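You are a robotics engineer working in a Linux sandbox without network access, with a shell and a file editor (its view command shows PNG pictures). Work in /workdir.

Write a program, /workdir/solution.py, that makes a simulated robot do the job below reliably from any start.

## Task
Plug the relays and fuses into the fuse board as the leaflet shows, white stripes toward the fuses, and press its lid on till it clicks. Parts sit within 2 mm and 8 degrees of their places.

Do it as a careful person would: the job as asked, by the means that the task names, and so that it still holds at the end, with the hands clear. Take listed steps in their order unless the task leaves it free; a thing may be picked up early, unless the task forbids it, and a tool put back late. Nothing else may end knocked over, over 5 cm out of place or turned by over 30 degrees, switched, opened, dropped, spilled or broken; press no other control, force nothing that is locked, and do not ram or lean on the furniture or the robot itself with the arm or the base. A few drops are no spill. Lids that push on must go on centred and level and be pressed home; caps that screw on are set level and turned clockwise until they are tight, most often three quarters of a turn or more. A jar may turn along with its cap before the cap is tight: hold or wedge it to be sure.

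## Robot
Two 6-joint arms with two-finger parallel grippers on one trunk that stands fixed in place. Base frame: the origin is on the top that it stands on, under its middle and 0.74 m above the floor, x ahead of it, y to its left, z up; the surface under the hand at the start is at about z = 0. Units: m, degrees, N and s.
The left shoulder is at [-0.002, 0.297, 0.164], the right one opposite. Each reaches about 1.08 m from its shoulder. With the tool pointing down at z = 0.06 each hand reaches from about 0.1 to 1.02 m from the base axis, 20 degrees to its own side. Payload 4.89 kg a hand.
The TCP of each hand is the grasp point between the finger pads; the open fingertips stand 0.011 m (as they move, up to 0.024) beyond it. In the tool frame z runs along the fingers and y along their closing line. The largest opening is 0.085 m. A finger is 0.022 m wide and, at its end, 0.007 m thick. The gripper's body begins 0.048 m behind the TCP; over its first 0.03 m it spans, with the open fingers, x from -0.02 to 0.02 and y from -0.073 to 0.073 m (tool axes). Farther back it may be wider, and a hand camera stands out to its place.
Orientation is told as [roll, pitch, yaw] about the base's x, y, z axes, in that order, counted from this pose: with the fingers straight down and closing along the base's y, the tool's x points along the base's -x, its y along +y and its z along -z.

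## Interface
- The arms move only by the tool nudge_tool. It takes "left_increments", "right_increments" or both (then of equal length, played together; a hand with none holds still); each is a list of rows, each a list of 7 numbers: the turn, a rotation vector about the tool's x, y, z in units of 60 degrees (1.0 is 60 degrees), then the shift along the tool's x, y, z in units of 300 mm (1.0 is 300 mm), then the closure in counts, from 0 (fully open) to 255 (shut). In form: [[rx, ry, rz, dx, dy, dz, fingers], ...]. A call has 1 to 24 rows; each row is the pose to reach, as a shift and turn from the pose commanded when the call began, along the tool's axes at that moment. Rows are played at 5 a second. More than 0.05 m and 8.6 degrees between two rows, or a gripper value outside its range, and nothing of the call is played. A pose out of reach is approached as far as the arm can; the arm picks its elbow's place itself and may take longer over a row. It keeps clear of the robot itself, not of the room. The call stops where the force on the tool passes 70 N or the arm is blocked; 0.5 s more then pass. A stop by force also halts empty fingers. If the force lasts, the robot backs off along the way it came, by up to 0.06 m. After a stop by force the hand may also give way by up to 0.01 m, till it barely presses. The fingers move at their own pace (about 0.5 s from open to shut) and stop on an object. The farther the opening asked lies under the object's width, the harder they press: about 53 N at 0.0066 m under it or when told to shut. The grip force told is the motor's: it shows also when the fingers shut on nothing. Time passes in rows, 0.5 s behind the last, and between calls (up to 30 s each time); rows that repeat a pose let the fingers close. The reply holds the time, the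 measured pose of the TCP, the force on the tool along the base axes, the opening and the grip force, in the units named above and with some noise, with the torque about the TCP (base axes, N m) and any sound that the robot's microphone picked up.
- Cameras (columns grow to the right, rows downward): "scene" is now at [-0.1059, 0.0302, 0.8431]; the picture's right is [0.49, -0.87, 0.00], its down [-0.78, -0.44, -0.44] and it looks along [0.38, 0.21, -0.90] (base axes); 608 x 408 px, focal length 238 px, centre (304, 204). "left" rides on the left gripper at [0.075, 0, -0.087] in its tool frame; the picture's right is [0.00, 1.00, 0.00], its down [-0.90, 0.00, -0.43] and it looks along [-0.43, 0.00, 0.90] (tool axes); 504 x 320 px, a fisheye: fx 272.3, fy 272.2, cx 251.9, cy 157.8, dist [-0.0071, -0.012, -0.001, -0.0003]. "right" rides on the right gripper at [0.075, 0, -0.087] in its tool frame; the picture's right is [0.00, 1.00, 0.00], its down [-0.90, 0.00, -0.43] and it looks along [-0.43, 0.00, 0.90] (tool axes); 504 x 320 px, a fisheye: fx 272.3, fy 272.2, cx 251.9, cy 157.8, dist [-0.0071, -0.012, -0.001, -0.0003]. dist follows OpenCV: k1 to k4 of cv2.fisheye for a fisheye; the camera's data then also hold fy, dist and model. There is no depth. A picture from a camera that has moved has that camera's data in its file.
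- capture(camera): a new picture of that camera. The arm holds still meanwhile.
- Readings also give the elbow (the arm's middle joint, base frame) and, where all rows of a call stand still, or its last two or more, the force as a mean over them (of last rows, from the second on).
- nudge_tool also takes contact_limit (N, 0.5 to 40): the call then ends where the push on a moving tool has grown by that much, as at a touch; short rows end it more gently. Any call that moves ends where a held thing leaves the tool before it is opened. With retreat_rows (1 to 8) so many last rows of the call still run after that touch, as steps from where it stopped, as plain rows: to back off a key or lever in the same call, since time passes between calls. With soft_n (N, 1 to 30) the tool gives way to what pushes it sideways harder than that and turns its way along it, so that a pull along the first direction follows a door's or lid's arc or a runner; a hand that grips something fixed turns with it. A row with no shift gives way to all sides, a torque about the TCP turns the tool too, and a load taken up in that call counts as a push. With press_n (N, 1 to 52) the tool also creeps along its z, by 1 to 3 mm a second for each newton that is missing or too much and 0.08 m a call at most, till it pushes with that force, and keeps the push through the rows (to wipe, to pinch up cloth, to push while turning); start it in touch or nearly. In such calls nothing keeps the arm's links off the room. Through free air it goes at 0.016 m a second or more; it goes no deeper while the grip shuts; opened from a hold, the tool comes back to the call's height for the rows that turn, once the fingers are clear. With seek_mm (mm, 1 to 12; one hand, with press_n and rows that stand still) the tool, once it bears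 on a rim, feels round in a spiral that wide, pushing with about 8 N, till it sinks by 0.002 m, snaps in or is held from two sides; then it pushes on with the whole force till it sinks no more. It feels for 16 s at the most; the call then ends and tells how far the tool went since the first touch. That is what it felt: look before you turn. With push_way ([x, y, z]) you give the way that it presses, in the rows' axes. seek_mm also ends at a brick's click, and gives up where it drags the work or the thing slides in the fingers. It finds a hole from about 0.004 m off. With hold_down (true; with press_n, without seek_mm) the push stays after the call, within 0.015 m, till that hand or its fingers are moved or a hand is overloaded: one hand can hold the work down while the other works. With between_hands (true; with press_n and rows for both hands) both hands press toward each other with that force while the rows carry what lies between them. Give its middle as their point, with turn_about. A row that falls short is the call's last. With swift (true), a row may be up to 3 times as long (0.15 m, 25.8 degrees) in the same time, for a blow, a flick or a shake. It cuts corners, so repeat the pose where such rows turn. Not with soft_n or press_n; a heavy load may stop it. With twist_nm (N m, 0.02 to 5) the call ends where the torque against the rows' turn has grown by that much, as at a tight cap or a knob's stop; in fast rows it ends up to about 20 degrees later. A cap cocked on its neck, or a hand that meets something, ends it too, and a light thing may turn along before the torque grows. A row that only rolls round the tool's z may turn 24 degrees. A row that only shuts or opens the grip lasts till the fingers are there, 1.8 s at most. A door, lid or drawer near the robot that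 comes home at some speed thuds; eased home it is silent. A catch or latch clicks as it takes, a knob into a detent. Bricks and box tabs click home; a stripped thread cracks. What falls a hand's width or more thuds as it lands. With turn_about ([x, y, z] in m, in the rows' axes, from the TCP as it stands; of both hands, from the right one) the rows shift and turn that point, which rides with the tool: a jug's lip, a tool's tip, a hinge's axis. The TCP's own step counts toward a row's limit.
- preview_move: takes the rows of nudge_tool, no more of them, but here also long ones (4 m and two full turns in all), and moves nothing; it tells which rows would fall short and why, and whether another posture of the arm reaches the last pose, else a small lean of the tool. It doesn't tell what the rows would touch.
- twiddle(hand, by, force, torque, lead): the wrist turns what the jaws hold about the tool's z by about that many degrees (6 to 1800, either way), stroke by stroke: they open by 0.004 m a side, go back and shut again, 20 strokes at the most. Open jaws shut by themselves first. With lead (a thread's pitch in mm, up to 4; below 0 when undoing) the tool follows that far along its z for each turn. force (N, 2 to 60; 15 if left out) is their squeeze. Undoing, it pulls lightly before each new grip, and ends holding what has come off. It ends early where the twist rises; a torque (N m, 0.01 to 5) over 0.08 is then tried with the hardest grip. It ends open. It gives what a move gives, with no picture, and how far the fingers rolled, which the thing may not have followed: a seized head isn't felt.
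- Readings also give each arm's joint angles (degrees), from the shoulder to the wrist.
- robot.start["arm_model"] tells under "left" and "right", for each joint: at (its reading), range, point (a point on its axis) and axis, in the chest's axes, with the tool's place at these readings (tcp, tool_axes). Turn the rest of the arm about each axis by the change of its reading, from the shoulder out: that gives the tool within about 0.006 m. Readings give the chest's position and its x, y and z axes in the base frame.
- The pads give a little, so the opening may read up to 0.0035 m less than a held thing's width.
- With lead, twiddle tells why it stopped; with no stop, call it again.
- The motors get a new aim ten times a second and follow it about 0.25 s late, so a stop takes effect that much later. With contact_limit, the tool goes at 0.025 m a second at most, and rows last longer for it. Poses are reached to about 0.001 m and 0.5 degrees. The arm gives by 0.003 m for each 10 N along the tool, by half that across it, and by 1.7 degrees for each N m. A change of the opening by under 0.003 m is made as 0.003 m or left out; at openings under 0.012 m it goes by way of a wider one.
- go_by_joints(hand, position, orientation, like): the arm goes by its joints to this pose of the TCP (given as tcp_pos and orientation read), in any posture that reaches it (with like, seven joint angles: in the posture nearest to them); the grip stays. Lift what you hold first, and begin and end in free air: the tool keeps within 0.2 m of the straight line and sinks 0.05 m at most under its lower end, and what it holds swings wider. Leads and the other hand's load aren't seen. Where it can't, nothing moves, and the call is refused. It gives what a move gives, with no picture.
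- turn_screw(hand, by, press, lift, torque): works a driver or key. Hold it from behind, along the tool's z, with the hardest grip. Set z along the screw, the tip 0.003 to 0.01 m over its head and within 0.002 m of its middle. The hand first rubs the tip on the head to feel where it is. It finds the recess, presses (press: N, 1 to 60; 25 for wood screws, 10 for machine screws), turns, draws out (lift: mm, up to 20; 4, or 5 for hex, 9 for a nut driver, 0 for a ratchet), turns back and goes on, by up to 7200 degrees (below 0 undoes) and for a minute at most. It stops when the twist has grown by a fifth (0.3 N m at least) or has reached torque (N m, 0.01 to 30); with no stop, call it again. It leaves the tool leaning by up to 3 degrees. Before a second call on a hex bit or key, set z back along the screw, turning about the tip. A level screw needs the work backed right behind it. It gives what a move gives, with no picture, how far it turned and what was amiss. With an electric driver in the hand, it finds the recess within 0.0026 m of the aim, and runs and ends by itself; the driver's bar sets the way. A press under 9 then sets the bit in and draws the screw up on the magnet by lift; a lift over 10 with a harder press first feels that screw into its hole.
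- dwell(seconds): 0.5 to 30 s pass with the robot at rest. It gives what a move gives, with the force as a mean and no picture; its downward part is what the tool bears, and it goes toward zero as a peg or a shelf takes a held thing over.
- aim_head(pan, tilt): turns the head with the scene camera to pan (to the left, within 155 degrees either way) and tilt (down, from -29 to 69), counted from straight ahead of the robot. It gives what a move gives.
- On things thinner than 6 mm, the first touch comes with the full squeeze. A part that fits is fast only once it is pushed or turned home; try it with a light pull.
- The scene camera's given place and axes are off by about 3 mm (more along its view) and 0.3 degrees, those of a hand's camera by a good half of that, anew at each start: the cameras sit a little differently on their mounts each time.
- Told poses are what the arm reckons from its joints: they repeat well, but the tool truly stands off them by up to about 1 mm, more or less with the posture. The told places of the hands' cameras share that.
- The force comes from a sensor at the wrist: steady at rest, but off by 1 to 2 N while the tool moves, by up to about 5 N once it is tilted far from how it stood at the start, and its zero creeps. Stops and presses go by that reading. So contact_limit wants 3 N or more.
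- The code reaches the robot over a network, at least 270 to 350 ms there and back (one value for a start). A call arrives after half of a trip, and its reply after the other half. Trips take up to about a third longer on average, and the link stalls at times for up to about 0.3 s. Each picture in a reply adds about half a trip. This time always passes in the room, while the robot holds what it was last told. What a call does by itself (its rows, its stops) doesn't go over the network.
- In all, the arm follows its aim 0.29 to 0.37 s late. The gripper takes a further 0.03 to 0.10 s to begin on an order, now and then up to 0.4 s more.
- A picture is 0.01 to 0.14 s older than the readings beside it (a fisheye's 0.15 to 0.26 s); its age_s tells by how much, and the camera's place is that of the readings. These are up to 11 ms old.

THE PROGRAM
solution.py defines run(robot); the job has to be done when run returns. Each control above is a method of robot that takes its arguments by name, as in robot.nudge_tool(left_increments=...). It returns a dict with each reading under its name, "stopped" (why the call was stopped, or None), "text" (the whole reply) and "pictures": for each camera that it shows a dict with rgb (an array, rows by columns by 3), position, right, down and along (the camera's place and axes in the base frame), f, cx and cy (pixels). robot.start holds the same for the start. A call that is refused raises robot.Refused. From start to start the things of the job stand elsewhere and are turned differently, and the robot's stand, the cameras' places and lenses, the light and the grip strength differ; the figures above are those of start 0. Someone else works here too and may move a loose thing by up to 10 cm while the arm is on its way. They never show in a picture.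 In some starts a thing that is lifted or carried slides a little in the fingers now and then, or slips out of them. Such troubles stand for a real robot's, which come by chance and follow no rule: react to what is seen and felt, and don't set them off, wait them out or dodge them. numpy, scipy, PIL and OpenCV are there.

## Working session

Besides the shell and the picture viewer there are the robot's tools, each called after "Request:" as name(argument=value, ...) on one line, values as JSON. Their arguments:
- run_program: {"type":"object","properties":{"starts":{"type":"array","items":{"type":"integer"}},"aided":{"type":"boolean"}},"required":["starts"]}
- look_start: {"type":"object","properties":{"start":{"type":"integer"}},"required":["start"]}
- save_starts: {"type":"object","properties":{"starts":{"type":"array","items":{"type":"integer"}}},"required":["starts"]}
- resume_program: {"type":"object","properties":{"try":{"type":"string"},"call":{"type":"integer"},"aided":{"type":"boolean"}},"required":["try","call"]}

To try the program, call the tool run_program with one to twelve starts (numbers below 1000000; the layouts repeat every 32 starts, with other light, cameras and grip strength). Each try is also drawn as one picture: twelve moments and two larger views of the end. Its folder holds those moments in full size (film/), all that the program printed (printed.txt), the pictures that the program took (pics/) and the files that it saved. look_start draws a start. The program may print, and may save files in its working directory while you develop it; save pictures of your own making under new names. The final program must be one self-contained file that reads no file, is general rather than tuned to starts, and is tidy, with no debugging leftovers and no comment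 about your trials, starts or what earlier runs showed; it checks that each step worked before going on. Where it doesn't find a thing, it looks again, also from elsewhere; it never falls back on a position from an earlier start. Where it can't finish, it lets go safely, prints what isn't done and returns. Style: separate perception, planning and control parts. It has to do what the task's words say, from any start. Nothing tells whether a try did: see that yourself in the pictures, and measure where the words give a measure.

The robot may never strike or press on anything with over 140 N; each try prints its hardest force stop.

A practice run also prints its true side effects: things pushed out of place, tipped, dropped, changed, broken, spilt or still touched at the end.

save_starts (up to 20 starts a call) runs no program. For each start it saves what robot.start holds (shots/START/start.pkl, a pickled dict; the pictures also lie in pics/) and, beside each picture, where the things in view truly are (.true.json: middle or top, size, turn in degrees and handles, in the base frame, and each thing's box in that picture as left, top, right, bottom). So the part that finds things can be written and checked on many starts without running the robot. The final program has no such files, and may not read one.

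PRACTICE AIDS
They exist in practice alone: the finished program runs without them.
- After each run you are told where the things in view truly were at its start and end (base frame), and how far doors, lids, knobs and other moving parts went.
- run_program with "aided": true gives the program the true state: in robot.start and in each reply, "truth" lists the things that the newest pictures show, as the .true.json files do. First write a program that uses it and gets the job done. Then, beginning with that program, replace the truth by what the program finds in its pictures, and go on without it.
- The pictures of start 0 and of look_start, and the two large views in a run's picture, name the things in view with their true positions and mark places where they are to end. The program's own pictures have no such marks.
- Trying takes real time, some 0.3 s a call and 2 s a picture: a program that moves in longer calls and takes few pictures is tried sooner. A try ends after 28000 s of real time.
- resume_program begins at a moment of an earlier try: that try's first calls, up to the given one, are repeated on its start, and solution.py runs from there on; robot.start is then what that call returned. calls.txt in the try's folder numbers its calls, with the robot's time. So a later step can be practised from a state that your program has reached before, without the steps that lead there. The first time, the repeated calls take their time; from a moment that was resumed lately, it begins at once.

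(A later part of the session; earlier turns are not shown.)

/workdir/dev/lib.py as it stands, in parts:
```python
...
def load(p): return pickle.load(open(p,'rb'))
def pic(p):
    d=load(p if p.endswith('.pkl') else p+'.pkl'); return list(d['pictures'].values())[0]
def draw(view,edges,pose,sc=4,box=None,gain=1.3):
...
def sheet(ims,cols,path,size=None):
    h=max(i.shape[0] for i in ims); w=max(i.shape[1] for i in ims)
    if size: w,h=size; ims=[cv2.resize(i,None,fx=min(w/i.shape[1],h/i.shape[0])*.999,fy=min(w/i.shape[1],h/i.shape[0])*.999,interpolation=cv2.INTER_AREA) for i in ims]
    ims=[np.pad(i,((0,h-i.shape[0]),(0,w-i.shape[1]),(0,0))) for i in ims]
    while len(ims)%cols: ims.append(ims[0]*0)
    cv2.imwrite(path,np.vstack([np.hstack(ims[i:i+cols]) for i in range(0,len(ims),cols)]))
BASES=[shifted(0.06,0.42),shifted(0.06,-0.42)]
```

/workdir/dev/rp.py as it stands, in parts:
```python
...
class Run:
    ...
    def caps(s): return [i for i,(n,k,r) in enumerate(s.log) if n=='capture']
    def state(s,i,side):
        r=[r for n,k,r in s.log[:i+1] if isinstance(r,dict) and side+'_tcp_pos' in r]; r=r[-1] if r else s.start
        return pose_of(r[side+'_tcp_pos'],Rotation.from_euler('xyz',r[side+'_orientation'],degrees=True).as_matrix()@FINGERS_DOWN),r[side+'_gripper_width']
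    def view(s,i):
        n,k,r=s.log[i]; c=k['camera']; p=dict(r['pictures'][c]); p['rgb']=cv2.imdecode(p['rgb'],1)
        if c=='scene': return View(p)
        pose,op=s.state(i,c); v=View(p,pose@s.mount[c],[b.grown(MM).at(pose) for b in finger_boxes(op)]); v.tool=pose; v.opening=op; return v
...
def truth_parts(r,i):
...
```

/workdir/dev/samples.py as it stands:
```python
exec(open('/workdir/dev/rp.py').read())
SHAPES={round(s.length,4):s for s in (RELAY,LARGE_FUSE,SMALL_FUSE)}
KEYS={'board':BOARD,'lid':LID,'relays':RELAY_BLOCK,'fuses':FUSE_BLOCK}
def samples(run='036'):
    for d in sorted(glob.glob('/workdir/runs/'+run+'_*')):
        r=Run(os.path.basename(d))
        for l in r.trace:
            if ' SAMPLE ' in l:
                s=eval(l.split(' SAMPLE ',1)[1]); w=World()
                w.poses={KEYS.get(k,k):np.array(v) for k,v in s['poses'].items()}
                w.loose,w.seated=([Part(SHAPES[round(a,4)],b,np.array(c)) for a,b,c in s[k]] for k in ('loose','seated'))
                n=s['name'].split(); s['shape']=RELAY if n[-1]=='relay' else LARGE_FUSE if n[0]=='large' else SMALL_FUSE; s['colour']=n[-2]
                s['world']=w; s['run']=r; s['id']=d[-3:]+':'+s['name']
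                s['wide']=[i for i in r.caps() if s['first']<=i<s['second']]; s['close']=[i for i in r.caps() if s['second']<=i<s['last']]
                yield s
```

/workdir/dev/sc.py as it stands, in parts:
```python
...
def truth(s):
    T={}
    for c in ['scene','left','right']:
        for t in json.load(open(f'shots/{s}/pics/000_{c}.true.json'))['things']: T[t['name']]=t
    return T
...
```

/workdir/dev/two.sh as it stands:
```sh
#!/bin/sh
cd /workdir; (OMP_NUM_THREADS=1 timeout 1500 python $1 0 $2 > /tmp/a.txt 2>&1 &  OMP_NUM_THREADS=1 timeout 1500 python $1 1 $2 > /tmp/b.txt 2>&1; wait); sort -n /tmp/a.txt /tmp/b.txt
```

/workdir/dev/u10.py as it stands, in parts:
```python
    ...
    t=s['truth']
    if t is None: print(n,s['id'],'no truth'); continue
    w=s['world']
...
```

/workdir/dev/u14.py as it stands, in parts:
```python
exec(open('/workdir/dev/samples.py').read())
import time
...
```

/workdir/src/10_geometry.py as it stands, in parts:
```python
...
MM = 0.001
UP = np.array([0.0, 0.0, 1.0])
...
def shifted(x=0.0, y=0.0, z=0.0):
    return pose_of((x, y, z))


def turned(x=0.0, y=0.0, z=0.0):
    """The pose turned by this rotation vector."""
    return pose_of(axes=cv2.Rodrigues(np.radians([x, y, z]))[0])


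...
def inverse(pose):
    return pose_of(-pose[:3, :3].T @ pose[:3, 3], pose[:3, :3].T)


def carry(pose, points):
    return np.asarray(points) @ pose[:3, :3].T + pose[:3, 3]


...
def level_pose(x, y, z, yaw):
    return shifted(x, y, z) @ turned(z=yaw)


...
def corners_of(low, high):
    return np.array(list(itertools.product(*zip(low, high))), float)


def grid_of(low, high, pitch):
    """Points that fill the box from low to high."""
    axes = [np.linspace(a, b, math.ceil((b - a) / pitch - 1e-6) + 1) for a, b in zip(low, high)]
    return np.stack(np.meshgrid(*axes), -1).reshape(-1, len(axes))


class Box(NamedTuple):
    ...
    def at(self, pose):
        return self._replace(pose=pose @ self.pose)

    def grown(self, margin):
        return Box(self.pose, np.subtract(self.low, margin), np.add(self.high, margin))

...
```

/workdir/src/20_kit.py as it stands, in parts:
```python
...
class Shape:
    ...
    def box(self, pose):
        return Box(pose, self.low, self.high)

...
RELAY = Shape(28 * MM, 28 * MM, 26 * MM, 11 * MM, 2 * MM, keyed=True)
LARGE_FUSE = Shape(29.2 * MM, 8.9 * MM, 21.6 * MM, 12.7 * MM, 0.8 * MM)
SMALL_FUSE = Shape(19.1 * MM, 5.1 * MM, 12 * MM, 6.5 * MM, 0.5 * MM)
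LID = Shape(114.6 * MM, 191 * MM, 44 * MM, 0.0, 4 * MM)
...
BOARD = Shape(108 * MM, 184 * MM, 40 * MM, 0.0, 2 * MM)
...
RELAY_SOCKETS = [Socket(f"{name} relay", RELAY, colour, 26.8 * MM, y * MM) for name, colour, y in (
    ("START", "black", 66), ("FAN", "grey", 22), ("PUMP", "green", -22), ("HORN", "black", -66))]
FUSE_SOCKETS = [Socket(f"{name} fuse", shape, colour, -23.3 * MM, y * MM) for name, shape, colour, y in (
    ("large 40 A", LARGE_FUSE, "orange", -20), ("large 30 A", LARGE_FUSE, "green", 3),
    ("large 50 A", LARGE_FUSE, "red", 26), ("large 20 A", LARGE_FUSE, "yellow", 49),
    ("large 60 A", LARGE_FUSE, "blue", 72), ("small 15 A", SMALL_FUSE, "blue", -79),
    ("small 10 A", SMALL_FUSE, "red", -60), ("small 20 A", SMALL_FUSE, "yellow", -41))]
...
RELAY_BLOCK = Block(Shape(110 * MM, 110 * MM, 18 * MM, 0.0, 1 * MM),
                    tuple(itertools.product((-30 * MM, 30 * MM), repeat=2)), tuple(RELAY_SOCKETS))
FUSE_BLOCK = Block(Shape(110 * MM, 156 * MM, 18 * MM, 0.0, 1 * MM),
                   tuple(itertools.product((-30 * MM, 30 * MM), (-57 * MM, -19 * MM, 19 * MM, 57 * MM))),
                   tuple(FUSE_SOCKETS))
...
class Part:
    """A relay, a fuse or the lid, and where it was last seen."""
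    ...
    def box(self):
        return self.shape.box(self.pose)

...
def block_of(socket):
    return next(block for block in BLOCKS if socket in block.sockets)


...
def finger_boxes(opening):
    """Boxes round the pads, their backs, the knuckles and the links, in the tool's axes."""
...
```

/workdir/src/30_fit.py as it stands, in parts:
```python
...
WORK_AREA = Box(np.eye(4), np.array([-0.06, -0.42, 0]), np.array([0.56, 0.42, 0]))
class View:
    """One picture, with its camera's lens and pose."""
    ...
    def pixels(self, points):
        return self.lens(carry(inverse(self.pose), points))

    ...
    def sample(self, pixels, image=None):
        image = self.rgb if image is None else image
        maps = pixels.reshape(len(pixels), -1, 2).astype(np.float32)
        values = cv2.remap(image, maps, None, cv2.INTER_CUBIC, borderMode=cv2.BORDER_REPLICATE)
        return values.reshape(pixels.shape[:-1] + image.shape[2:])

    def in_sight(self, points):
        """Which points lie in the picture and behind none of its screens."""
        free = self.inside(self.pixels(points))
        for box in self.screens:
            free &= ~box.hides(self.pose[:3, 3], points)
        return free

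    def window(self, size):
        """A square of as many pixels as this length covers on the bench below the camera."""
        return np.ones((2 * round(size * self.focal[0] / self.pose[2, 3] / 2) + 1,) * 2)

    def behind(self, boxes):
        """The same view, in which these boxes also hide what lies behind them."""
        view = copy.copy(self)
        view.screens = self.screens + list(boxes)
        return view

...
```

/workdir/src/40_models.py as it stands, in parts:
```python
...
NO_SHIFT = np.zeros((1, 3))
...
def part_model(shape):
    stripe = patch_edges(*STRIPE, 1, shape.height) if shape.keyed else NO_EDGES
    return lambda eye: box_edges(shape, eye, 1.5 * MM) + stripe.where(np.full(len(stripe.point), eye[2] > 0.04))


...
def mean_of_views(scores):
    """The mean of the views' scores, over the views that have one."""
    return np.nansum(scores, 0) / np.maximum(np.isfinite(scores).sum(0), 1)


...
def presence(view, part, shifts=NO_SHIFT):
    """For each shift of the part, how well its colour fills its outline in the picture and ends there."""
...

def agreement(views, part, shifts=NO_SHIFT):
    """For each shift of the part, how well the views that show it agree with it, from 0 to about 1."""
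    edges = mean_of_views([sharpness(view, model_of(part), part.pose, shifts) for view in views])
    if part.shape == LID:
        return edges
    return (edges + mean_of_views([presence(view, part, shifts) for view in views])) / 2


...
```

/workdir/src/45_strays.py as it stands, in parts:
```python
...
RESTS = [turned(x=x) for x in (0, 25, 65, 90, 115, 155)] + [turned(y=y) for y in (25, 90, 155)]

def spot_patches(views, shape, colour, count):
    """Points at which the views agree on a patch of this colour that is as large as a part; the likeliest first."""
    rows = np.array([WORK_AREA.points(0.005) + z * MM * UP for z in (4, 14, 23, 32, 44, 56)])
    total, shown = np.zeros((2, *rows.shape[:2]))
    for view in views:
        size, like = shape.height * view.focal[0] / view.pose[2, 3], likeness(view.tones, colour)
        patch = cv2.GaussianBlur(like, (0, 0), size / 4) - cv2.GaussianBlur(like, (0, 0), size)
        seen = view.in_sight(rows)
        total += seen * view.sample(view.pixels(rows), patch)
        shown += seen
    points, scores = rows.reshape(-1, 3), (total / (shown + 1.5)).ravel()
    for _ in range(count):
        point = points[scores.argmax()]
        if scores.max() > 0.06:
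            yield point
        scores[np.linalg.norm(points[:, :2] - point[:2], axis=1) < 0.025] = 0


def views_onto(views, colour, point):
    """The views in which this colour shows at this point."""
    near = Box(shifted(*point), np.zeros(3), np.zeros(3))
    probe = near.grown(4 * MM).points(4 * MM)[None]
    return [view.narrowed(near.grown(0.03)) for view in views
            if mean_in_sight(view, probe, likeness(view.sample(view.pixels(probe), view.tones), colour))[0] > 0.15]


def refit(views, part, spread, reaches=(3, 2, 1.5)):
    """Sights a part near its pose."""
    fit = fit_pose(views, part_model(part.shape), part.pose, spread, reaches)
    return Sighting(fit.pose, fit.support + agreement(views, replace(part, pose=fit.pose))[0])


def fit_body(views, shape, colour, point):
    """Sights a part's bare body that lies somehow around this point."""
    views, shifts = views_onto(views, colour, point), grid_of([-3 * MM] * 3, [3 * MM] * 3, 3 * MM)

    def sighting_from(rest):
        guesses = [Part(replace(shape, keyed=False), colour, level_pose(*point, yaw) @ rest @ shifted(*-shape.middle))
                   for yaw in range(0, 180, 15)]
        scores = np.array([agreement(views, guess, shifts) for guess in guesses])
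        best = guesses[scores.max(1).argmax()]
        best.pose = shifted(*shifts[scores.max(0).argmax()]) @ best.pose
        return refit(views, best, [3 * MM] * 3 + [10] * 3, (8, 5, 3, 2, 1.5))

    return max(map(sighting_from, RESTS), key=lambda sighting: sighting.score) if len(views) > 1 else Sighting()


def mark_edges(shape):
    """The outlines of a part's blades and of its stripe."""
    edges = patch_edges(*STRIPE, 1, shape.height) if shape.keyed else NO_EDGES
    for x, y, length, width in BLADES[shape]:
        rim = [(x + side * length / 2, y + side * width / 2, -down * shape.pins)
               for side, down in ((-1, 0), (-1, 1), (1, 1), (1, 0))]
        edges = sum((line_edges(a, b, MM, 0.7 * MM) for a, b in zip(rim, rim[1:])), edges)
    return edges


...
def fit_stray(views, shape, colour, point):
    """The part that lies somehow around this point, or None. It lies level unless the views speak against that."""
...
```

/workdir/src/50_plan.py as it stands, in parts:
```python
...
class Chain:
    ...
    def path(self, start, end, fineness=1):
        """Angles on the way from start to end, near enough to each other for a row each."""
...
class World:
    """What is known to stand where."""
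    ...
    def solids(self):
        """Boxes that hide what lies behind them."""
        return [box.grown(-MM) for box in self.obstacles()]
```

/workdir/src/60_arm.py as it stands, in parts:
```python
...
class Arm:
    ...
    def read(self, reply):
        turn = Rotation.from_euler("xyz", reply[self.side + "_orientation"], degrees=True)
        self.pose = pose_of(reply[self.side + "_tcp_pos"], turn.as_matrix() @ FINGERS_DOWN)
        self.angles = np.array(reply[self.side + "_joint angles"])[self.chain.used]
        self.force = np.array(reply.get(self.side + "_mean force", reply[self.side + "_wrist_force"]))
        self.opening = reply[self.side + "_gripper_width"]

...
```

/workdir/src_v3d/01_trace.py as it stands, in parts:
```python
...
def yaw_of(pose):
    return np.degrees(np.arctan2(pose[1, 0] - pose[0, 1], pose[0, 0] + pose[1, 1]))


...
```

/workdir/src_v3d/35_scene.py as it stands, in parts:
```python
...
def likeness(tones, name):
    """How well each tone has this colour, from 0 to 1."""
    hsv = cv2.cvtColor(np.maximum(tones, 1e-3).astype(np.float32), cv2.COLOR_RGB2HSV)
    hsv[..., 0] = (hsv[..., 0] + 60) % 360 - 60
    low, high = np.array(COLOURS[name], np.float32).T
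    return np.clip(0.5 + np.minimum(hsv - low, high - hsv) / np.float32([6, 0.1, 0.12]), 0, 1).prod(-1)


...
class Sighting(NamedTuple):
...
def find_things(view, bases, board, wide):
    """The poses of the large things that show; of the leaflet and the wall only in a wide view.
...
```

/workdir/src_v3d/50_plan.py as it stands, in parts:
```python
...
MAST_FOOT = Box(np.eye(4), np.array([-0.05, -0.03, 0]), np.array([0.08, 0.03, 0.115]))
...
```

```bash
cd /workdir; cat > dev/u16.py <<'EOF'
exec(open('/workdir/dev/rp.py').read())
ims=[]
for name,end,pt in (('037_start121',91,(0.144,0.217,0.014)),('037_start121',601,(0.026,0.073,0.014)),('037_start122',144,(0.092,0.038,0.014))):
    r=Run(name)
    for i in [j for j in r.caps() if j<end][-6:]:
        v=r.view(i); p=v.pixels(np.array([pt]))[0].astype(int)
        im=(255*(v.rgb[...,::-1]/255)**(1/1.3)).astype(np.uint8); im=np.pad(im,((200,200),(200,200),(0,0)))
        p=np.clip(p,-120,[600,420])+200
        c=im[p[1]-55:p[1]+55,p[0]-55:p[0]+55][::-1,::-1]
        ims.append(cv2.resize(c,None,fx=2,fy=2,interpolation=cv2.INTER_CUBIC))
sheet(ims,6,'/workdir/tmp/s.png')
EOF
python dev/u16.py
```

```text
(no output)
```

View /workdir/tmp/s.png

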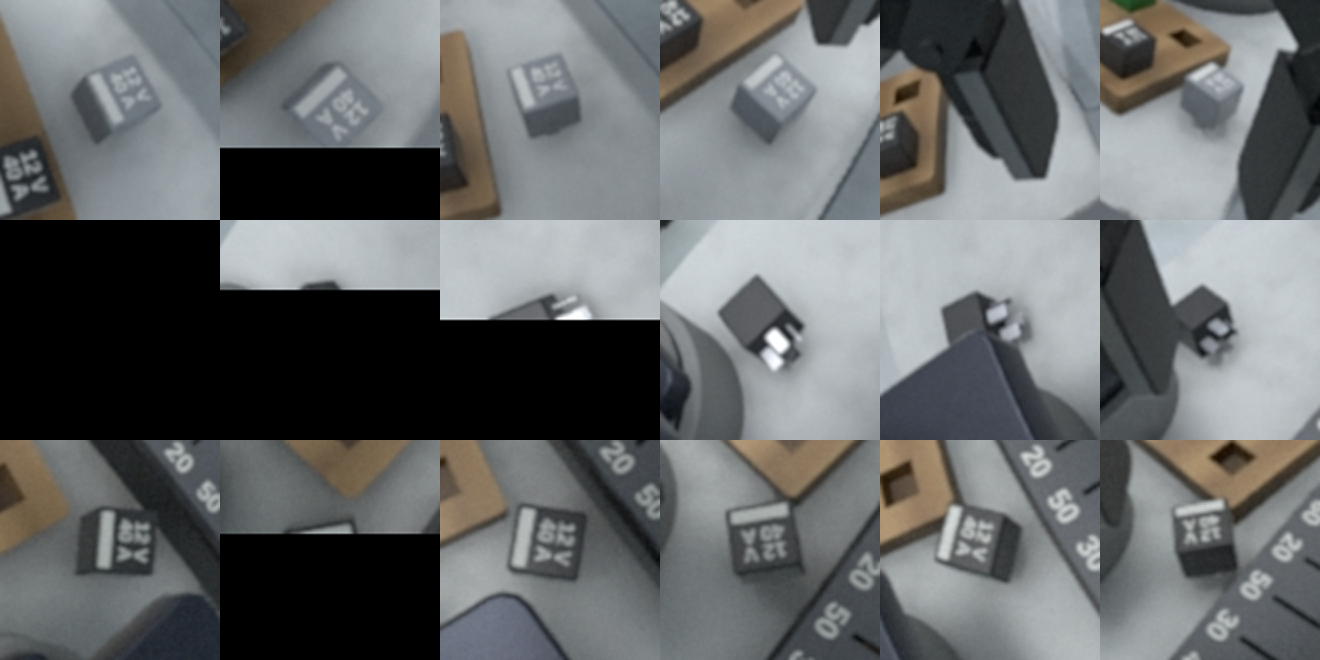

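```bash
cd /workdir; cat > dev/mkset.py <<'EOF'
exec(open('/workdir/dev/samples.py').read())
import re
OUT='/workdir/tmp/set'; os.makedirs(OUT,exist_ok=True)
def pack(r,i):
    n,k,rep=r.log[i]; c=k['camera']; pose,op=r.state(i,c); return (rep['pictures'][c],pose@r.mount[c],pose,op)
def wdump(w): return dict(poses={next((n for n,k in KEYS.items() if k==t),t):p for t,p in w.poses.items()},loose=[(p.shape.length,p.colour,p.pose) for p in w.loose],seated=[(p.shape.length,p.colour,p.pose) for p in w.seated])
def slim(start): return {k:v for k,v in start.items()}
k=0
if '036' in sys.argv:
  for n,s in enumerate(samples()):
    if s['truth'] and s['truth']['centre'][2]>0 and n not in (2,4,6,8,20,21,41,44,45):
        r=s['run']; pickle.dump(dict(id=s['id'],length=s['shape'].length,colour=s['colour'],truth=s['truth'],origin=np.array(s['origin']),world=wdump(s['world']),wide=[pack(r,i) for i in s['wide']],close=[pack(r,i) for i in s['close']],start=r.start),open(f'{OUT}/a{n:02d}.pkl','wb'))
for run in [a for a in sys.argv[1:] if a!='036']:
  for d in sorted(glob.glob('/workdir/runs/'+run+'_*')):
    r=Run(os.path.basename(d)); L=r.trace; at=lambda l:int(l[1:l.index(']')])
    for j,l in enumerate(L):
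        if ' INJECT ' not in l: continue
        colour,length=l.split()[3],float(l.split()[4]); shape=SHAPES[length]
        stop=next((m for m in range(j+1,len(L)) if ' step ' in L[m] or ' INJECT ' in L[m]),len(L))
        pl=[m for m in range(j,stop) if ' patch ' in L[m]]
        if not pl: continue
        i=at(L[pl[0]]); caps=[c for c in r.caps() if at(l)<c<i]
        scene=[c for c in caps if r.log[c][1]['camera']=='scene']
        wide=[c for c in caps[-6:] if r.log[c][1]['camera']!='scene' and r.view(c).tool[2,3]>0.13]
        top=list(r.board.values())[0]; w=World(); first=[c for c in r.caps() if r.log[c][1]['camera']=='scene'][0]
        err=shifted(*find_things(r.view(first),BASES,None,True)[BOARD][:2,3]-top[:2,3]); v=r.view(scene[0]); v.pose=inverse(err)@v.pose
        w.poses=find_things(v,BASES,top@shifted(z=-.04),True)
        socket=[s for s in RELAY_SOCKETS+FUSE_SOCKETS if s.shape==shape and s.colour==colour][0]; block=block_of(socket)
        loc=[L[m] for m in range(j,pl[0]) if ' locate ' in L[m]][-1]; x,y,yaw=map(float,re.findall(r'-?\d+\.\d*',loc)[:3]); w.poses[block]=level_pose(x/1e3,y/1e3,0,yaw)
        name=('' if shape==RELAY else 'large ' if shape==LARGE_FUSE else 'small ')+colour+(' relay' if shape==RELAY else ' fuse')
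        T=[]
        for c in caps:
            for t,p in zip([t for t in r.log[c][2]['truth'] if t['name'].split()[-1] in('relay','fuse')],truth_parts(r,c)):
                if all(np.linalg.norm(np.array(t['centre'])-u['centre'])>.004 for u,_ in T): T.append((t,p))
        pockets=[w.poses[block]@shifted(*q,0.018) for q in block.pockets]; truth=None
        for t,p in T:
            if t.get('tilt',0)<5 and min(np.linalg.norm(p.pose[:3,3]-(top@s.place)[:3,3]) for s in RELAY_SOCKETS+FUSE_SOCKETS)<.003: w.seated.append(p)
            elif t.get('tilt',0)<5 and min(np.linalg.norm(p.pose[:3,3]-q[:3,3]) for q in pockets)<.004: w.loose.append(p)
            elif t['name']==name and (truth is None or True) and not (t.get('tilt',0)<5 and abs(p.pose[2,3]-.018)<.002): truth=t
        if truth is None: print(d[-3:],name,'no truth'); continue
        before=[p for c in r.caps() if c<at(l) for p in truth_parts(r,c) if p.shape==shape and p.colour==colour and min(np.linalg.norm(p.pose[:3,3]-q[:3,3]) for q in pockets)<.004]
        li=[m for m in range(j,stop) if ' lies ' in L[m]]
        close=[c for c in r.caps() if c<at(L[li[0]])][-4:] if li else []
        pickle.dump(dict(id=d[-3:]+':'+name,length=length,colour=colour,truth=truth,origin=before[-1].pose if before else None,world=wdump(w),wide=[pack(r,c) for c in wide],close=[pack(r,c) for c in close],start=r.start),open(f'{OUT}/{run[1:]}_{k:02d}.pkl','wb'))
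        print(k,d[-3:],name,truth['centre'],truth.get('tilt'),len(wide),len(close),len(w.loose),len(w.seated),bool(before),flush=True); k+=1
EOF
cat > dev/set.py <<'EOF'
exec(open('/workdir/dev/lib.py').read())
import time
SHAPES={round(s.length,4):s for s in (RELAY,LARGE_FUSE,SMALL_FUSE)}
KEYS={'board':BOARD,'lid':LID,'relays':RELAY_BLOCK,'fuses':FUSE_BLOCK}
def unpack(p,cam,tool,op):
    v=View(dict(p,rgb=cv2.imdecode(p['rgb'],1)),cam,[b.grown(MM).at(tool) for b in finger_boxes(op)]); v.tool=tool; return v
def cases(half=None,only=None):
    fs=sorted(glob.glob('/workdir/tmp/set/*.pkl'))
    if only: fs=[f for f in fs if re_.search(only,os.path.basename(f)[:-4]+' '+load(f)['id'])]
    for f in fs if half is None else fs[int(half)::2]:
        s=load(f); w=World(); s['key']=os.path.basename(f)[:-4]
        w.poses={KEYS.get(k,k):v for k,v in s['world']['poses'].items()}
        w.loose,w.seated=([Part(SHAPES[round(a,4)],b,c) for a,b,c in s['world'][k]] for k in ('loose','seated'))
        s['world']=w; s['shape']=SHAPES[round(s['length'],4)]
        s['views']=lambda kind,s=s: [unpack(*x).behind(s['world'].solids()) for x in s[kind]]
        yield s
import re as re_
EOF
timeout 570 python dev/mkset.py 036 037
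```

```text
0 119 green relay [0.013, 0.232, 0.032] 90 6 4 1 2 True
1 119 large orange fuse [0.187, -0.246, 0.022] 90 6 4 7 3 True
2 119 large yellow fuse [0.188, -0.025, 0.044] 90 6 4 4 5 True
3 119 large blue fuse [0.158, -0.071, 0.044] 90 6 4 3 5 True
4 119 small red fuse [0.229, -0.22, 0.021] 90 6 4 1 7 True
5 119 small yellow fuse [0.176, -0.127, 0.005] 83 6 4 0 7 True
6 120 green relay [0.165, 0.041, 0.059] 0 6 4 1 2 True
7 120 large orange fuse [0.168, -0.231, 0.022] 90 6 4 7 4 True
8 120 large green fuse [0.22, -0.236, 0.028] 111 6 4 6 4 True
9 120 large yellow fuse [0.267, -0.229, 0.004] 90 6 4 4 6 True
10 120 large blue fuse [0.132, -0.325, 0.004] 90 6 4 3 7 True
11 120 small blue fuse [0.206, -0.169, 0.009] 180 6 4 2 8 True
12 121 grey relay [0.144, 0.217, 0.019] 0 6 0 2 1 True
13 121 green relay [0.213, 0.132, 0.023] 157 6 4 1 1 True
14 121 black relay [0.026, 0.073, 0.014] 90 6 0 0 1 True
121 large orange fuse no truth
121 large green fuse no truth
15 121 large yellow fuse [0.157, -0.055, 0.044] 90 6 4 4 4 True
16 121 small yellow fuse [0.316, -0.136, 0.003] 90 6 4 0 8 True
17 122 black relay [0.092, 0.038, 0.019] 0 6 0 0 3 True
18 122 large green fuse [0.171, -0.145, 0.004] 90 6 4 6 4 True
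19 122 large red fuse [0.135, -0.14, 0.005] 79 6 4 5 4 True
20 122 large yellow fuse [0.291, -0.062, 0.01] 90 6 4 4 5 True
21 122 large blue fuse [0.211, -0.129, 0.007] 90 6 4 3 5 True
22 122 small blue fuse [0.25, -0.138, 0.003] 90 6 4 2 5 True
122 small yellow fuse no truth
```

```bash
cd /workdir; cat > dev/v1.py <<'EOF'
exec(open('/workdir/dev/set.py').read())
def spots(views,shape,colour,count,close,w):
    rows = np.array([WORK_AREA.points(0.005) + z * MM * UP for z in (4, 14, 23, 32, 44, 56)])
    total, shown = np.zeros((2, *rows.shape[:2]))
    for view in views:
        size, like = shape.height * view.focal[0] / view.pose[2, 3], likeness(view.tones, colour)
        if close: like=cv2.morphologyEx(like,cv2.MORPH_CLOSE,view.window(close))
        patch = cv2.GaussianBlur(like, (0, 0), size / 4) - cv2.GaussianBlur(like, (0, 0), size)
        seen = view.in_sight(rows)
        total += seen * view.sample(view.pixels(rows), patch)
        shown += seen
    points, scores = rows.reshape(-1, 3), (total / (shown + 1.5)).ravel()
    for b in BASES: scores[np.linalg.norm(points[:,:2]-b[:2,3],axis=1)<0.125]=0
    for _ in range(count):
        point = points[scores.argmax()]
        if scores.max() > 0.03: yield point,scores.max()
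        scores[np.linalg.norm(points[:, :2] - point[:2], axis=1) < 0.025] = 0
for s in cases(sys.argv[1],'relay'):
    V=s['views']('wide'); c=np.array(s['truth']['centre']); out=[]
    for close in (0,0.008,0.014):
        P=list(spots(V,s['shape'],s['colour'],20,close,s['world']))
        hit=[(i,np.round((p-c)*1e3).astype(int).tolist(),round(sc,2)) for i,(p,sc) in enumerate(P) if np.linalg.norm((p-c)[:2])<0.022]
        out.append(hit[:1])
    print(s['key'],s['id'],s['truth']['centre'],s['truth']['tilt'],out,flush=True)
EOF
sed -i 's/sort -n/sort/; s/timeout 1500/timeout 570/g' dev/two.sh; dev/two.sh dev/v1.py | sed 's/np.float64//g'
```

```text
37_00 119:green relay [0.013, 0.232, 0.032] 90 [[(0, [2, -7, 12], (0.57))], [(0, [-3, -2, 0], (0.59))], [(0, [-3, -2, 0], (0.59))]]
37_06 120:green relay [0.165, 0.041, 0.059] 0 [[(0, [0, -1, -15], (0.44))], [(0, [0, -1, -3], (0.52))], [(0, [0, -1, -3], (0.52))]]
37_12 121:grey relay [0.144, 0.217, 0.019] 0 [[(0, [1, -17, 4], (0.34))], [(0, [-4, 3, -15], (0.33))], [(5, [-9, -7, 4], (0.29))]]
37_13 121:green relay [0.213, 0.132, 0.023] 157 [[(0, [2, -2, -9], (0.57))], [(0, [2, -2, -9], (0.57))], [(0, [2, -2, -9], (0.57))]]
37_14 121:black relay [0.026, 0.073, 0.014] 90 [[], [(9, [4, 2, 0], (0.2))], [(2, [9, -3, 9], (0.25))]]
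37_17 122:black relay [0.092, 0.038, 0.019] 0 [[(16, [-2, -8, -15], (0.19))], [(1, [3, -8, -5], (0.3))], [(1, [3, -3, -15], (0.34))]]
a00 113:black relay [-0.002, 0.154, 0.014] 90 [[(0, [12, -14, 9], (0.39))], [(0, [12, -14, 9], (0.4))], [(0, [7, -14, 9], (0.41))]]
a01 113:green relay [0.333, 0.031, 0.014] 90 [[(0, [-8, 4, 9], (0.53))], [(0, [-3, 4, 0], (0.53))], [(0, [-3, 4, 0], (0.53))]]
a09 114:grey relay [0.203, 0.33, 0.014] 90 [[(13, [2, 0, -10], (0.26))], [(1, [2, 0, -10], (0.36))], [(1, [2, 0, -10], (0.36))]]
a10 114:green relay [0.014, 0.257, 0.014] 90 [[(0, [1, -7, 9], (0.57))], [(0, [1, -7, 9], (0.57))], [(0, [1, -7, 9], (0.57))]]
a11 114:black relay [0.184, 0.18, 0.014] 90 [[(0, [1, 5, 0], (0.48))], [(0, [1, 5, 0], (0.48))], [(0, [1, 5, 0], (0.48))]]
a19 115:black relay [0.045, 0.212, 0.031] 27 [[(0, [5, -2, 1], (0.44))], [(0, [0, -2, 1], (0.5))], [(0, [0, -2, 1], (0.52))]]
a22 115:black relay [0.13, 0.191, 0.014] 90 [[(0, [5, 4, 0], (0.52))], [(0, [5, 4, 0], (0.53))], [(0, [5, 4, 0], (0.54))]]
a27 116:black relay [0.159, 0.134, 0.014] 90 [[(0, [-4, 6, 0], (0.46))], [(0, [1, 1, 0], (0.46))], [(0, [1, 1, 0], (0.44))]]
a28 116:grey relay [0.08, 0.207, 0.033] 25 [[(0, [0, -2, -1], (0.47))], [(0, [-5, 3, -1], (0.47))], [(1, [-5, 3, -1], (0.42))]]
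a29 116:green relay [0.095, -0.024, 0.014] 90 [[(0, [10, -1, 18], (0.49))], [(0, [10, -1, 18], (0.49))], [(0, [10, -1, 18], (0.49))]]
a36 117:grey relay [0.067, 0.166, 0.033] 25 [[(0, [3, 4, -1], (0.47))], [(0, [-2, 9, -10], (0.49))], [(0, [3, 14, -10], (0.48))]]
a37 117:green relay [0.131, 0.083, 0.059] 0 [[(0, [-1, -8, -3], (0.47))], [(0, [-1, 2, -3], (0.54))], [(0, [-1, 2, -3], (0.54))]]
a38 117:black relay [0.076, 0.027, 0.014] 90 [[(2, [4, -12, 0], (0.27))], [(1, [4, -12, 0], (0.29))], [(0, [9, -12, 9], (0.36))]]
a39 118:black relay [0.052, 0.047, 0.014] 90 [[(0, [8, 3, 0], (0.39))], [(0, [8, 8, 0], (0.39))], [(0, [8, 8, 0], (0.4))]]
a40 118:black relay [0.259, 0.113, 0.019] 180 [[(0, [6, 7, -15], (0.49))], [(0, [6, 7, -15], (0.55))], [(0, [6, 7, -15], (0.54))]]
```

```bash
cd /workdir; python - <<'EOF'
p='src/45_strays.py'; s=open(p).read()
s=s.replace('''def spot_patches(views, shape, colour, count):
    """Points at which the views agree on a patch of this colour that is as large as a part; the likeliest first."""
    rows = np.array([WORK_AREA.points(0.005) + z * MM * UP for z in (4, 14, 23, 32, 44, 56)])
''','''def spot_patches(views, shape, colour, area, count):
    """Points over the area at which the views agree on a patch of this colour and size; the likeliest first."""
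    rows = np.array([area + z * MM * UP for z in (4, 14, 23, 32, 44, 56)])
''')
s=s.replace('''        size, like = shape.height * view.focal[0] / view.pose[2, 3], likeness(view.tones, colour)
''','''        size = shape.height * view.focal[0] / view.pose[2, 3]
        like = cv2.morphologyEx(likeness(view.tones, colour), cv2.MORPH_CLOSE, view.window(0.008))
''')
a=s.index('def fit_body('); b=s.index('def mark_edges(')
s=s[:a]+'''def fit_body(views, shape, colour, point):
    """Sights a part's bare body that lies somehow near this point."""
    views = views_onto(views, colour, point)

    def best_guess(point, rests, turn, shifts, judge):
        guesses = [Part(replace(shape, keyed=False), colour, level_pose(*point, yaw) @ rest @ shifted(*-shape.middle))
                   for rest in rests for yaw in range(0, 180, turn)]
        scores = np.array([judge(views, guess, shifts) for guess in guesses])
        best = guesses[scores.max(1).argmax()]
        return replace(best, pose=shifted(*shifts[scores.max(0).argmax()]) @ best.pose)

    if len(views) < 2:
        return Sighting()
    far, near = (grid_of([-reach * MM] * 3, [reach * MM] * 3, pitch * MM) for reach, pitch in ((15, 5), (3, 3)))
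    point = best_guess(point, [turned(), SIDES[0]], 30, far, filling).middle
    return max((refit(views, best_guess(point, [rest], 15, near, agreement), [3 * MM] * 3 + [10] * 3, (8, 5, 3, 2, 1.5))
                for rest in RESTS), key=lambda sighting: sighting.score)


'''+s[b:]
open(p,'w').write(s)
p='src/40_models.py'; s=open(p).read()
s=s.replace('''def agreement(views''','''def filling(views, part, shifts=NO_SHIFT):
    return mean_of_views([presence(view, part, shifts) for view in views])


def agreement(views''')
s=s.replace('''    if part.shape == LID:
        return edges
    return (edges + mean_of_views([presence(view, part, shifts) for view in views])) / 2
''','''    return edges if part.shape == LID else (edges + filling(views, part, shifts)) / 2
''')
open(p,'w').write(s)
EOF
cat > dev/v2.py <<'EOF'
exec(open('/workdir/dev/set.py').read())
AREA=WORK_AREA.points(0.005); AREA=AREA[np.min([np.linalg.norm(AREA-b[:3,3],axis=1) for b in BASES],0)>0.125]
def centre(p,shape): return carry(p,(0,0,(shape.height-shape.pins)/2))
for s in cases(sys.argv[1],sys.argv[2]):
    V=s['views']('wide'); c=np.array(s['truth']['centre']); out=[]; t0=time.time()
    for i,p in enumerate(spot_patches(V,s['shape'],s['colour'],AREA,10)):
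        near=np.linalg.norm((p-c)[:2])<0.025
        if not near and i>1: continue
        f=fit_body(V,s['shape'],s['colour'],p)
        out.append('%d%s%.2f'%(i,'*' if near else ':',f.score)+(' d=%.1f z=%.1f n=%d'%(1e3*np.linalg.norm(carry(f.pose,s['shape'].middle)-c),1e3*carry(f.pose,s['shape'].middle)[2],len(views_onto(V,s['colour'],p))) if near and f.pose is not None else ''))
        if near and i>0: break
    print(s['key'],s['id'],s['truth']['centre'],s['truth']['tilt'],out,'%.0f s'%(time.time()-t0),flush=True)
EOF
dev/two.sh dev/v2.py relay
```

```text
37_00 119:green relay [0.013, 0.232, 0.032] 90 ['0*1.68 d=5.7 z=31.8 n=6', '1:1.68', '7*1.71 d=4.9 z=30.0 n=2'] 64 s
37_06 120:green relay [0.165, 0.041, 0.059] 0 ['0*1.51 d=4.6 z=63.6 n=5', '1*1.08 d=21.2 z=45.1 n=4'] 53 s
37_12 121:grey relay [0.144, 0.217, 0.019] 0 ['0*0.77 d=11.7 z=20.6 n=5', '1:1.23', '4*0.83 d=12.7 z=21.5 n=4'] 67 s
37_13 121:green relay [0.213, 0.132, 0.023] 157 ['0*1.60 d=6.2 z=17.3 n=5', '1:1.59', '3*1.43 d=5.1 z=19.2 n=3'] 64 s
37_14 121:black relay [0.026, 0.073, 0.014] 90 ['0:1.06', '1:1.32', '9*1.52 d=6.2 z=14.0 n=2'] 40 s
37_17 122:black relay [0.092, 0.038, 0.019] 0 ['0:0.95', '1*1.28 d=3.9 z=22.9 n=5'] 52 s
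a00 113:black relay [-0.002, 0.154, 0.014] 90 ['0*1.56 d=5.9 z=12.6 n=6', '1:1.18', '2*1.64 d=6.0 z=12.9 n=4'] 79 s
a01 113:green relay [0.333, 0.031, 0.014] 90 ['0*1.68 d=4.8 z=14.1 n=4', '1*1.66 d=5.0 z=13.6 n=4'] 41 s
a09 114:grey relay [0.203, 0.33, 0.014] 90 ['0:0.81', '1*1.19 d=6.4 z=14.2 n=4'] 39 s
a10 114:green relay [0.014, 0.257, 0.014] 90 ['0*1.67 d=3.9 z=13.8 n=6', '1*1.67 d=3.8 z=13.5 n=6'] 55 s
a11 114:black relay [0.184, 0.18, 0.014] 90 ['0*1.46 d=5.6 z=13.6 n=4', '1:1.28', '8*0.93 d=23.0 z=35.7 n=4'] 59 s
a19 115:black relay [0.045, 0.212, 0.031] 27 ['0*1.39 d=4.7 z=34.9 n=6', '1:0.96', '7*1.39 d=4.3 z=34.3 n=4'] 59 s
a22 115:black relay [0.13, 0.191, 0.014] 90 ['0*1.47 d=4.8 z=13.4 n=5', '1:1.41', '9*1.52 d=4.5 z=13.9 n=3'] 60 s
a27 116:black relay [0.159, 0.134, 0.014] 90 ['0*1.66 d=6.1 z=13.9 n=5', '1*1.04 d=11.7 z=25.5 n=5'] 48 s
a28 116:grey relay [0.08, 0.207, 0.033] 25 ['0*1.45 d=6.3 z=38.9 n=6', '1:1.44', '5*1.49 d=6.2 z=38.8 n=6'] 71 s
a29 116:green relay [0.095, -0.024, 0.014] 90 ['0*1.59 d=5.9 z=12.8 n=3', '1*1.59 d=6.2 z=11.2 n=3'] 33 s
a36 117:grey relay [0.067, 0.166, 0.033] 25 ['0*1.04 d=2.4 z=30.8 n=6', '1*1.33 d=5.0 z=37.9 n=6'] 54 s
a37 117:green relay [0.131, 0.083, 0.059] 0 ['0*1.51 d=5.2 z=64.0 n=5', '1:0.89', '5*1.51 d=5.2 z=64.1 n=5'] 60 s
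a39 118:black relay [0.052, 0.047, 0.014] 90 ['0*1.55 d=6.4 z=14.5 n=4', '1:1.43'] 32 s
```

```bash
cd /workdir; sed -n '/^\[190\] transfer/,/^\[248\]/p' runs/037_start119/trace.txt | cut -c1-120; cat > dev/v3.py <<'EOF'
exec(open('/workdir/dev/rp.py').read())
r=Run('037_start119'); cs=[j for j in r.caps() if j<226][-4:]
print([t for t in r.log[cs[-1]][2]['truth'] if 'green relay' in t['name']])
V=[r.view(j) for j in cs]
def trace(*w): print(*w)
p=fit_stray(V,RELAY,'green',np.array([.06,-.21,.024])); print(p.middle,p.pose,yaw_of(p.pose))
sheet([draw(v,part_model(RELAY)(carry(inverse(p.pose),v.pose[:3,3])),p.pose) for v in V],4,'/workdir/tmp/s.png')
EOF
python dev/v3.py
```

```text
[190] transfer [  60. -210.   13.] [0. 0. 1.] 45.000
[191] hold green 45.000 89.646
[194] measure green [ 0.16 -0.   -0.11  0.    0.35  0.  ] 0.748 0.855
[195] settle [0.23 0.04 0.04]
[196] push 2 -0.1000 [ 0.7 -1.6 -0.3] False
[203] slide 0.500 0.835
[204] settle [-0.1  0.8  0.5]
[205] settle [ 0.4 -0.3  0.5]
[206] push 2 -0.200 [ 1.32 -1.6   2.79] False
[226] stray 1.496
[226] free, level 1.510 1.475
[226] lies [  60.   -210.34   19.64] [ 0. -0.  1.]
[231] hold green 0.0001 -90.504
[234] measure green [ 0.17  2.38  0.   -0.    0.    0.43] 0.655 0.775
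[236] settle [ 0.4  -0.01 -0.39]
[242] slide -0.500 0.644
[243] settle [-0.4   0.41 -0.2 ]
[244] push 12 -4.400 [-0.62 -0.32 -0.36] False
[245] push 18 6.600 [-5.54  6.93 35.09] False
[246] push 28 6.500 [-7.61  9.88 45.21] False
[247] push 38 6.500 [-7.96  8.6  52.61] False
[248] TROUBLE it does not click home
[{'name': 'green relay', 'centre': [0.06, -0.21, 0.019], 'size': [0.028, 0.028, 0.037], 'yaw': 90.0, 'tilt': 0, 'foot_top_z': [0.0, 0.037]}]
stray 1.4783502291961124
free, level 1.5783121016548582 1.5799835867856846
[ 0.06  -0.21   0.024] [[-1.    -0.003  0.     0.06 ]
 [ 0.003 -1.    -0.    -0.21 ]
 [ 0.    -0.     1.     0.011]
 [ 0.     0.     0.     1.   ]] 179.8495297637581Traceback (most recent call last):
  File "/workdir/dev/v3.py", line 7, in <module>
    sheet([draw(v,part_model(RELAY)(carry(inverse(p.pose),v.pose[:3,3])),p.pose) for v in V],4,'/workdir/tmp/s.png')
           ~~~~^^^^^^^^^^^^^^^^^^^^^^^^^^^^^^^^^^^^^^^^^^^^^^^^^^^^^^^^^^^^^^^^^
  File "<string>", line 11, in draw
    return umr_minimum(a, axis, None, out, keepdims, initial, where)
ValueError: zero-size array to reduction operation minimum which has no identity
```

View /workdir/tmp/s.png

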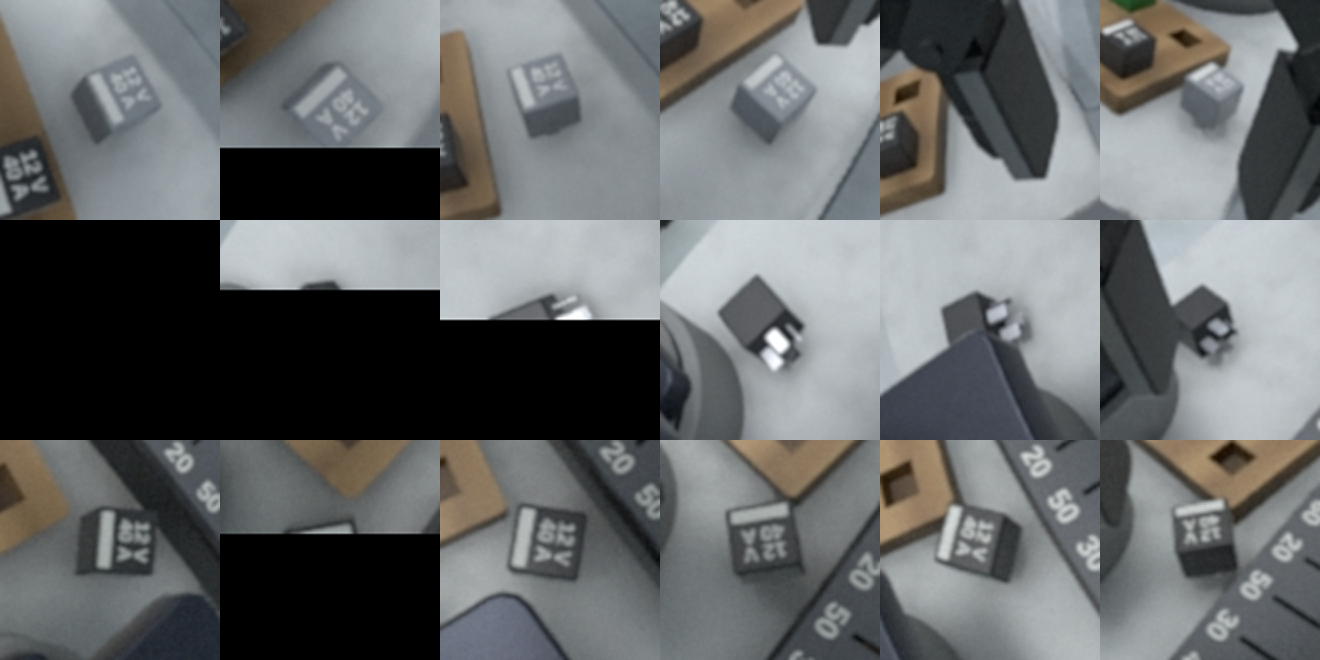

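```bash
cd /workdir; cat > dev/v4.py <<'EOF'
exec(open('/workdir/dev/rp.py').read())
r=Run('037_start120'); cs=[j for j in r.caps() if r.log[j][1]['camera']!='scene'][:4]
top=list(r.board.values())[0]; B=top@shifted(z=-.04)
def wire(v,im,box,col):
    c=carry(box.pose,corners_of(box.low,box.high))
    for a,b in itertools.combinations(range(8),2):
        if bin(a^b).count('1')==1:
            p=v.pixels(np.linspace(c[a],c[b],12))*2+0.5
            cv2.polylines(im,[(p*16).astype(np.int32)],False,col,1,cv2.LINE_AA,4)
ims=[]
for j in cs:
    v=r.view(j); im=cv2.resize((255*(v.rgb[...,::-1]/255)**(1/1.5)).astype(np.uint8),None,fx=2,fy=2,interpolation=cv2.INTER_CUBIC)
    wire(v,im,Box(B,(-.043,-.116,0),(.043,.116,.006)),(255,0,255)); wire(v,im,Box(B,(.054,-.076,0),(.112,-.048,.026)),(0,255,255))
    ims.append(im[::-1,::-1])
sheet(ims,2,'/workdir/tmp/s.png',(800,508))
EOF
python dev/v4.py
```

```text
(no output)
```

View /workdir/tmp/s.png

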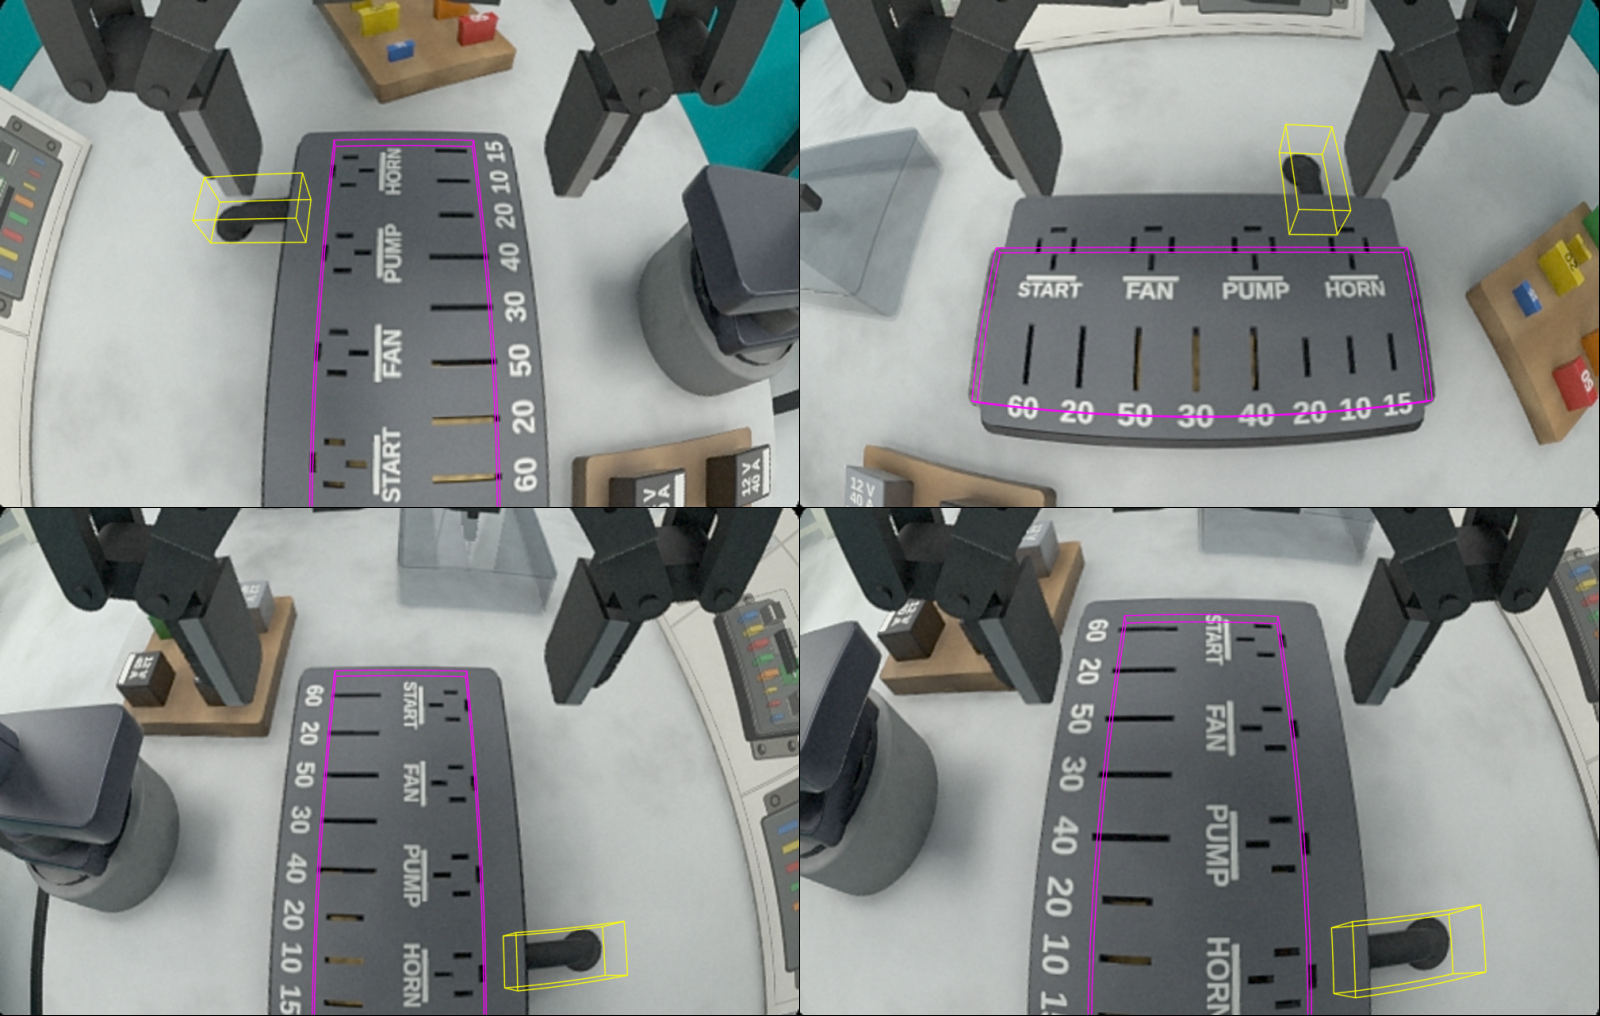

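```bash
cd /workdir; cat > dev/v5.py <<'EOF'
exec(open('/workdir/dev/set.py').read())
def wire(v,im,box,col):
    c=carry(box.pose,corners_of(box.low,box.high))
    for a,b in itertools.combinations(range(8),2):
        if bin(a^b).count('1')==1:
            p=v.pixels(np.linspace(c[a],c[b],12))*2+0.5
            cv2.polylines(im,[(p*16).astype(np.int32)],False,col,1,cv2.LINE_AA,4)
ims=[]
for key,ids in (('37_18',(0,3)),('a23',(1,2))):
  for s in cases(None,key):
    B=s['world'].poses[BOARD]; V=s['views']('close')
    for v in [V[min(i,len(V)-1)] for i in ids]:
        im=cv2.resize((255*(v.rgb[...,::-1]/255)**(1/1.6)).astype(np.uint8),None,fx=2,fy=2,interpolation=cv2.INTER_CUBIC)
        wire(v,im,Box(B,(-.043,-.116,0),(.043,.116,.006)),(255,0,255)); wire(v,im,MAST_FOOT,(0,255,255)); wire(v,im,Box(np.eye(4),(-.045,-.045,0),(.045,.045,.04)),(0,0,255))
        ims.append(im[::-1,::-1])
sheet(ims,2,'/workdir/tmp/s.png',(800,508))
EOF
python dev/v5.py
```

```text
(no output)
```

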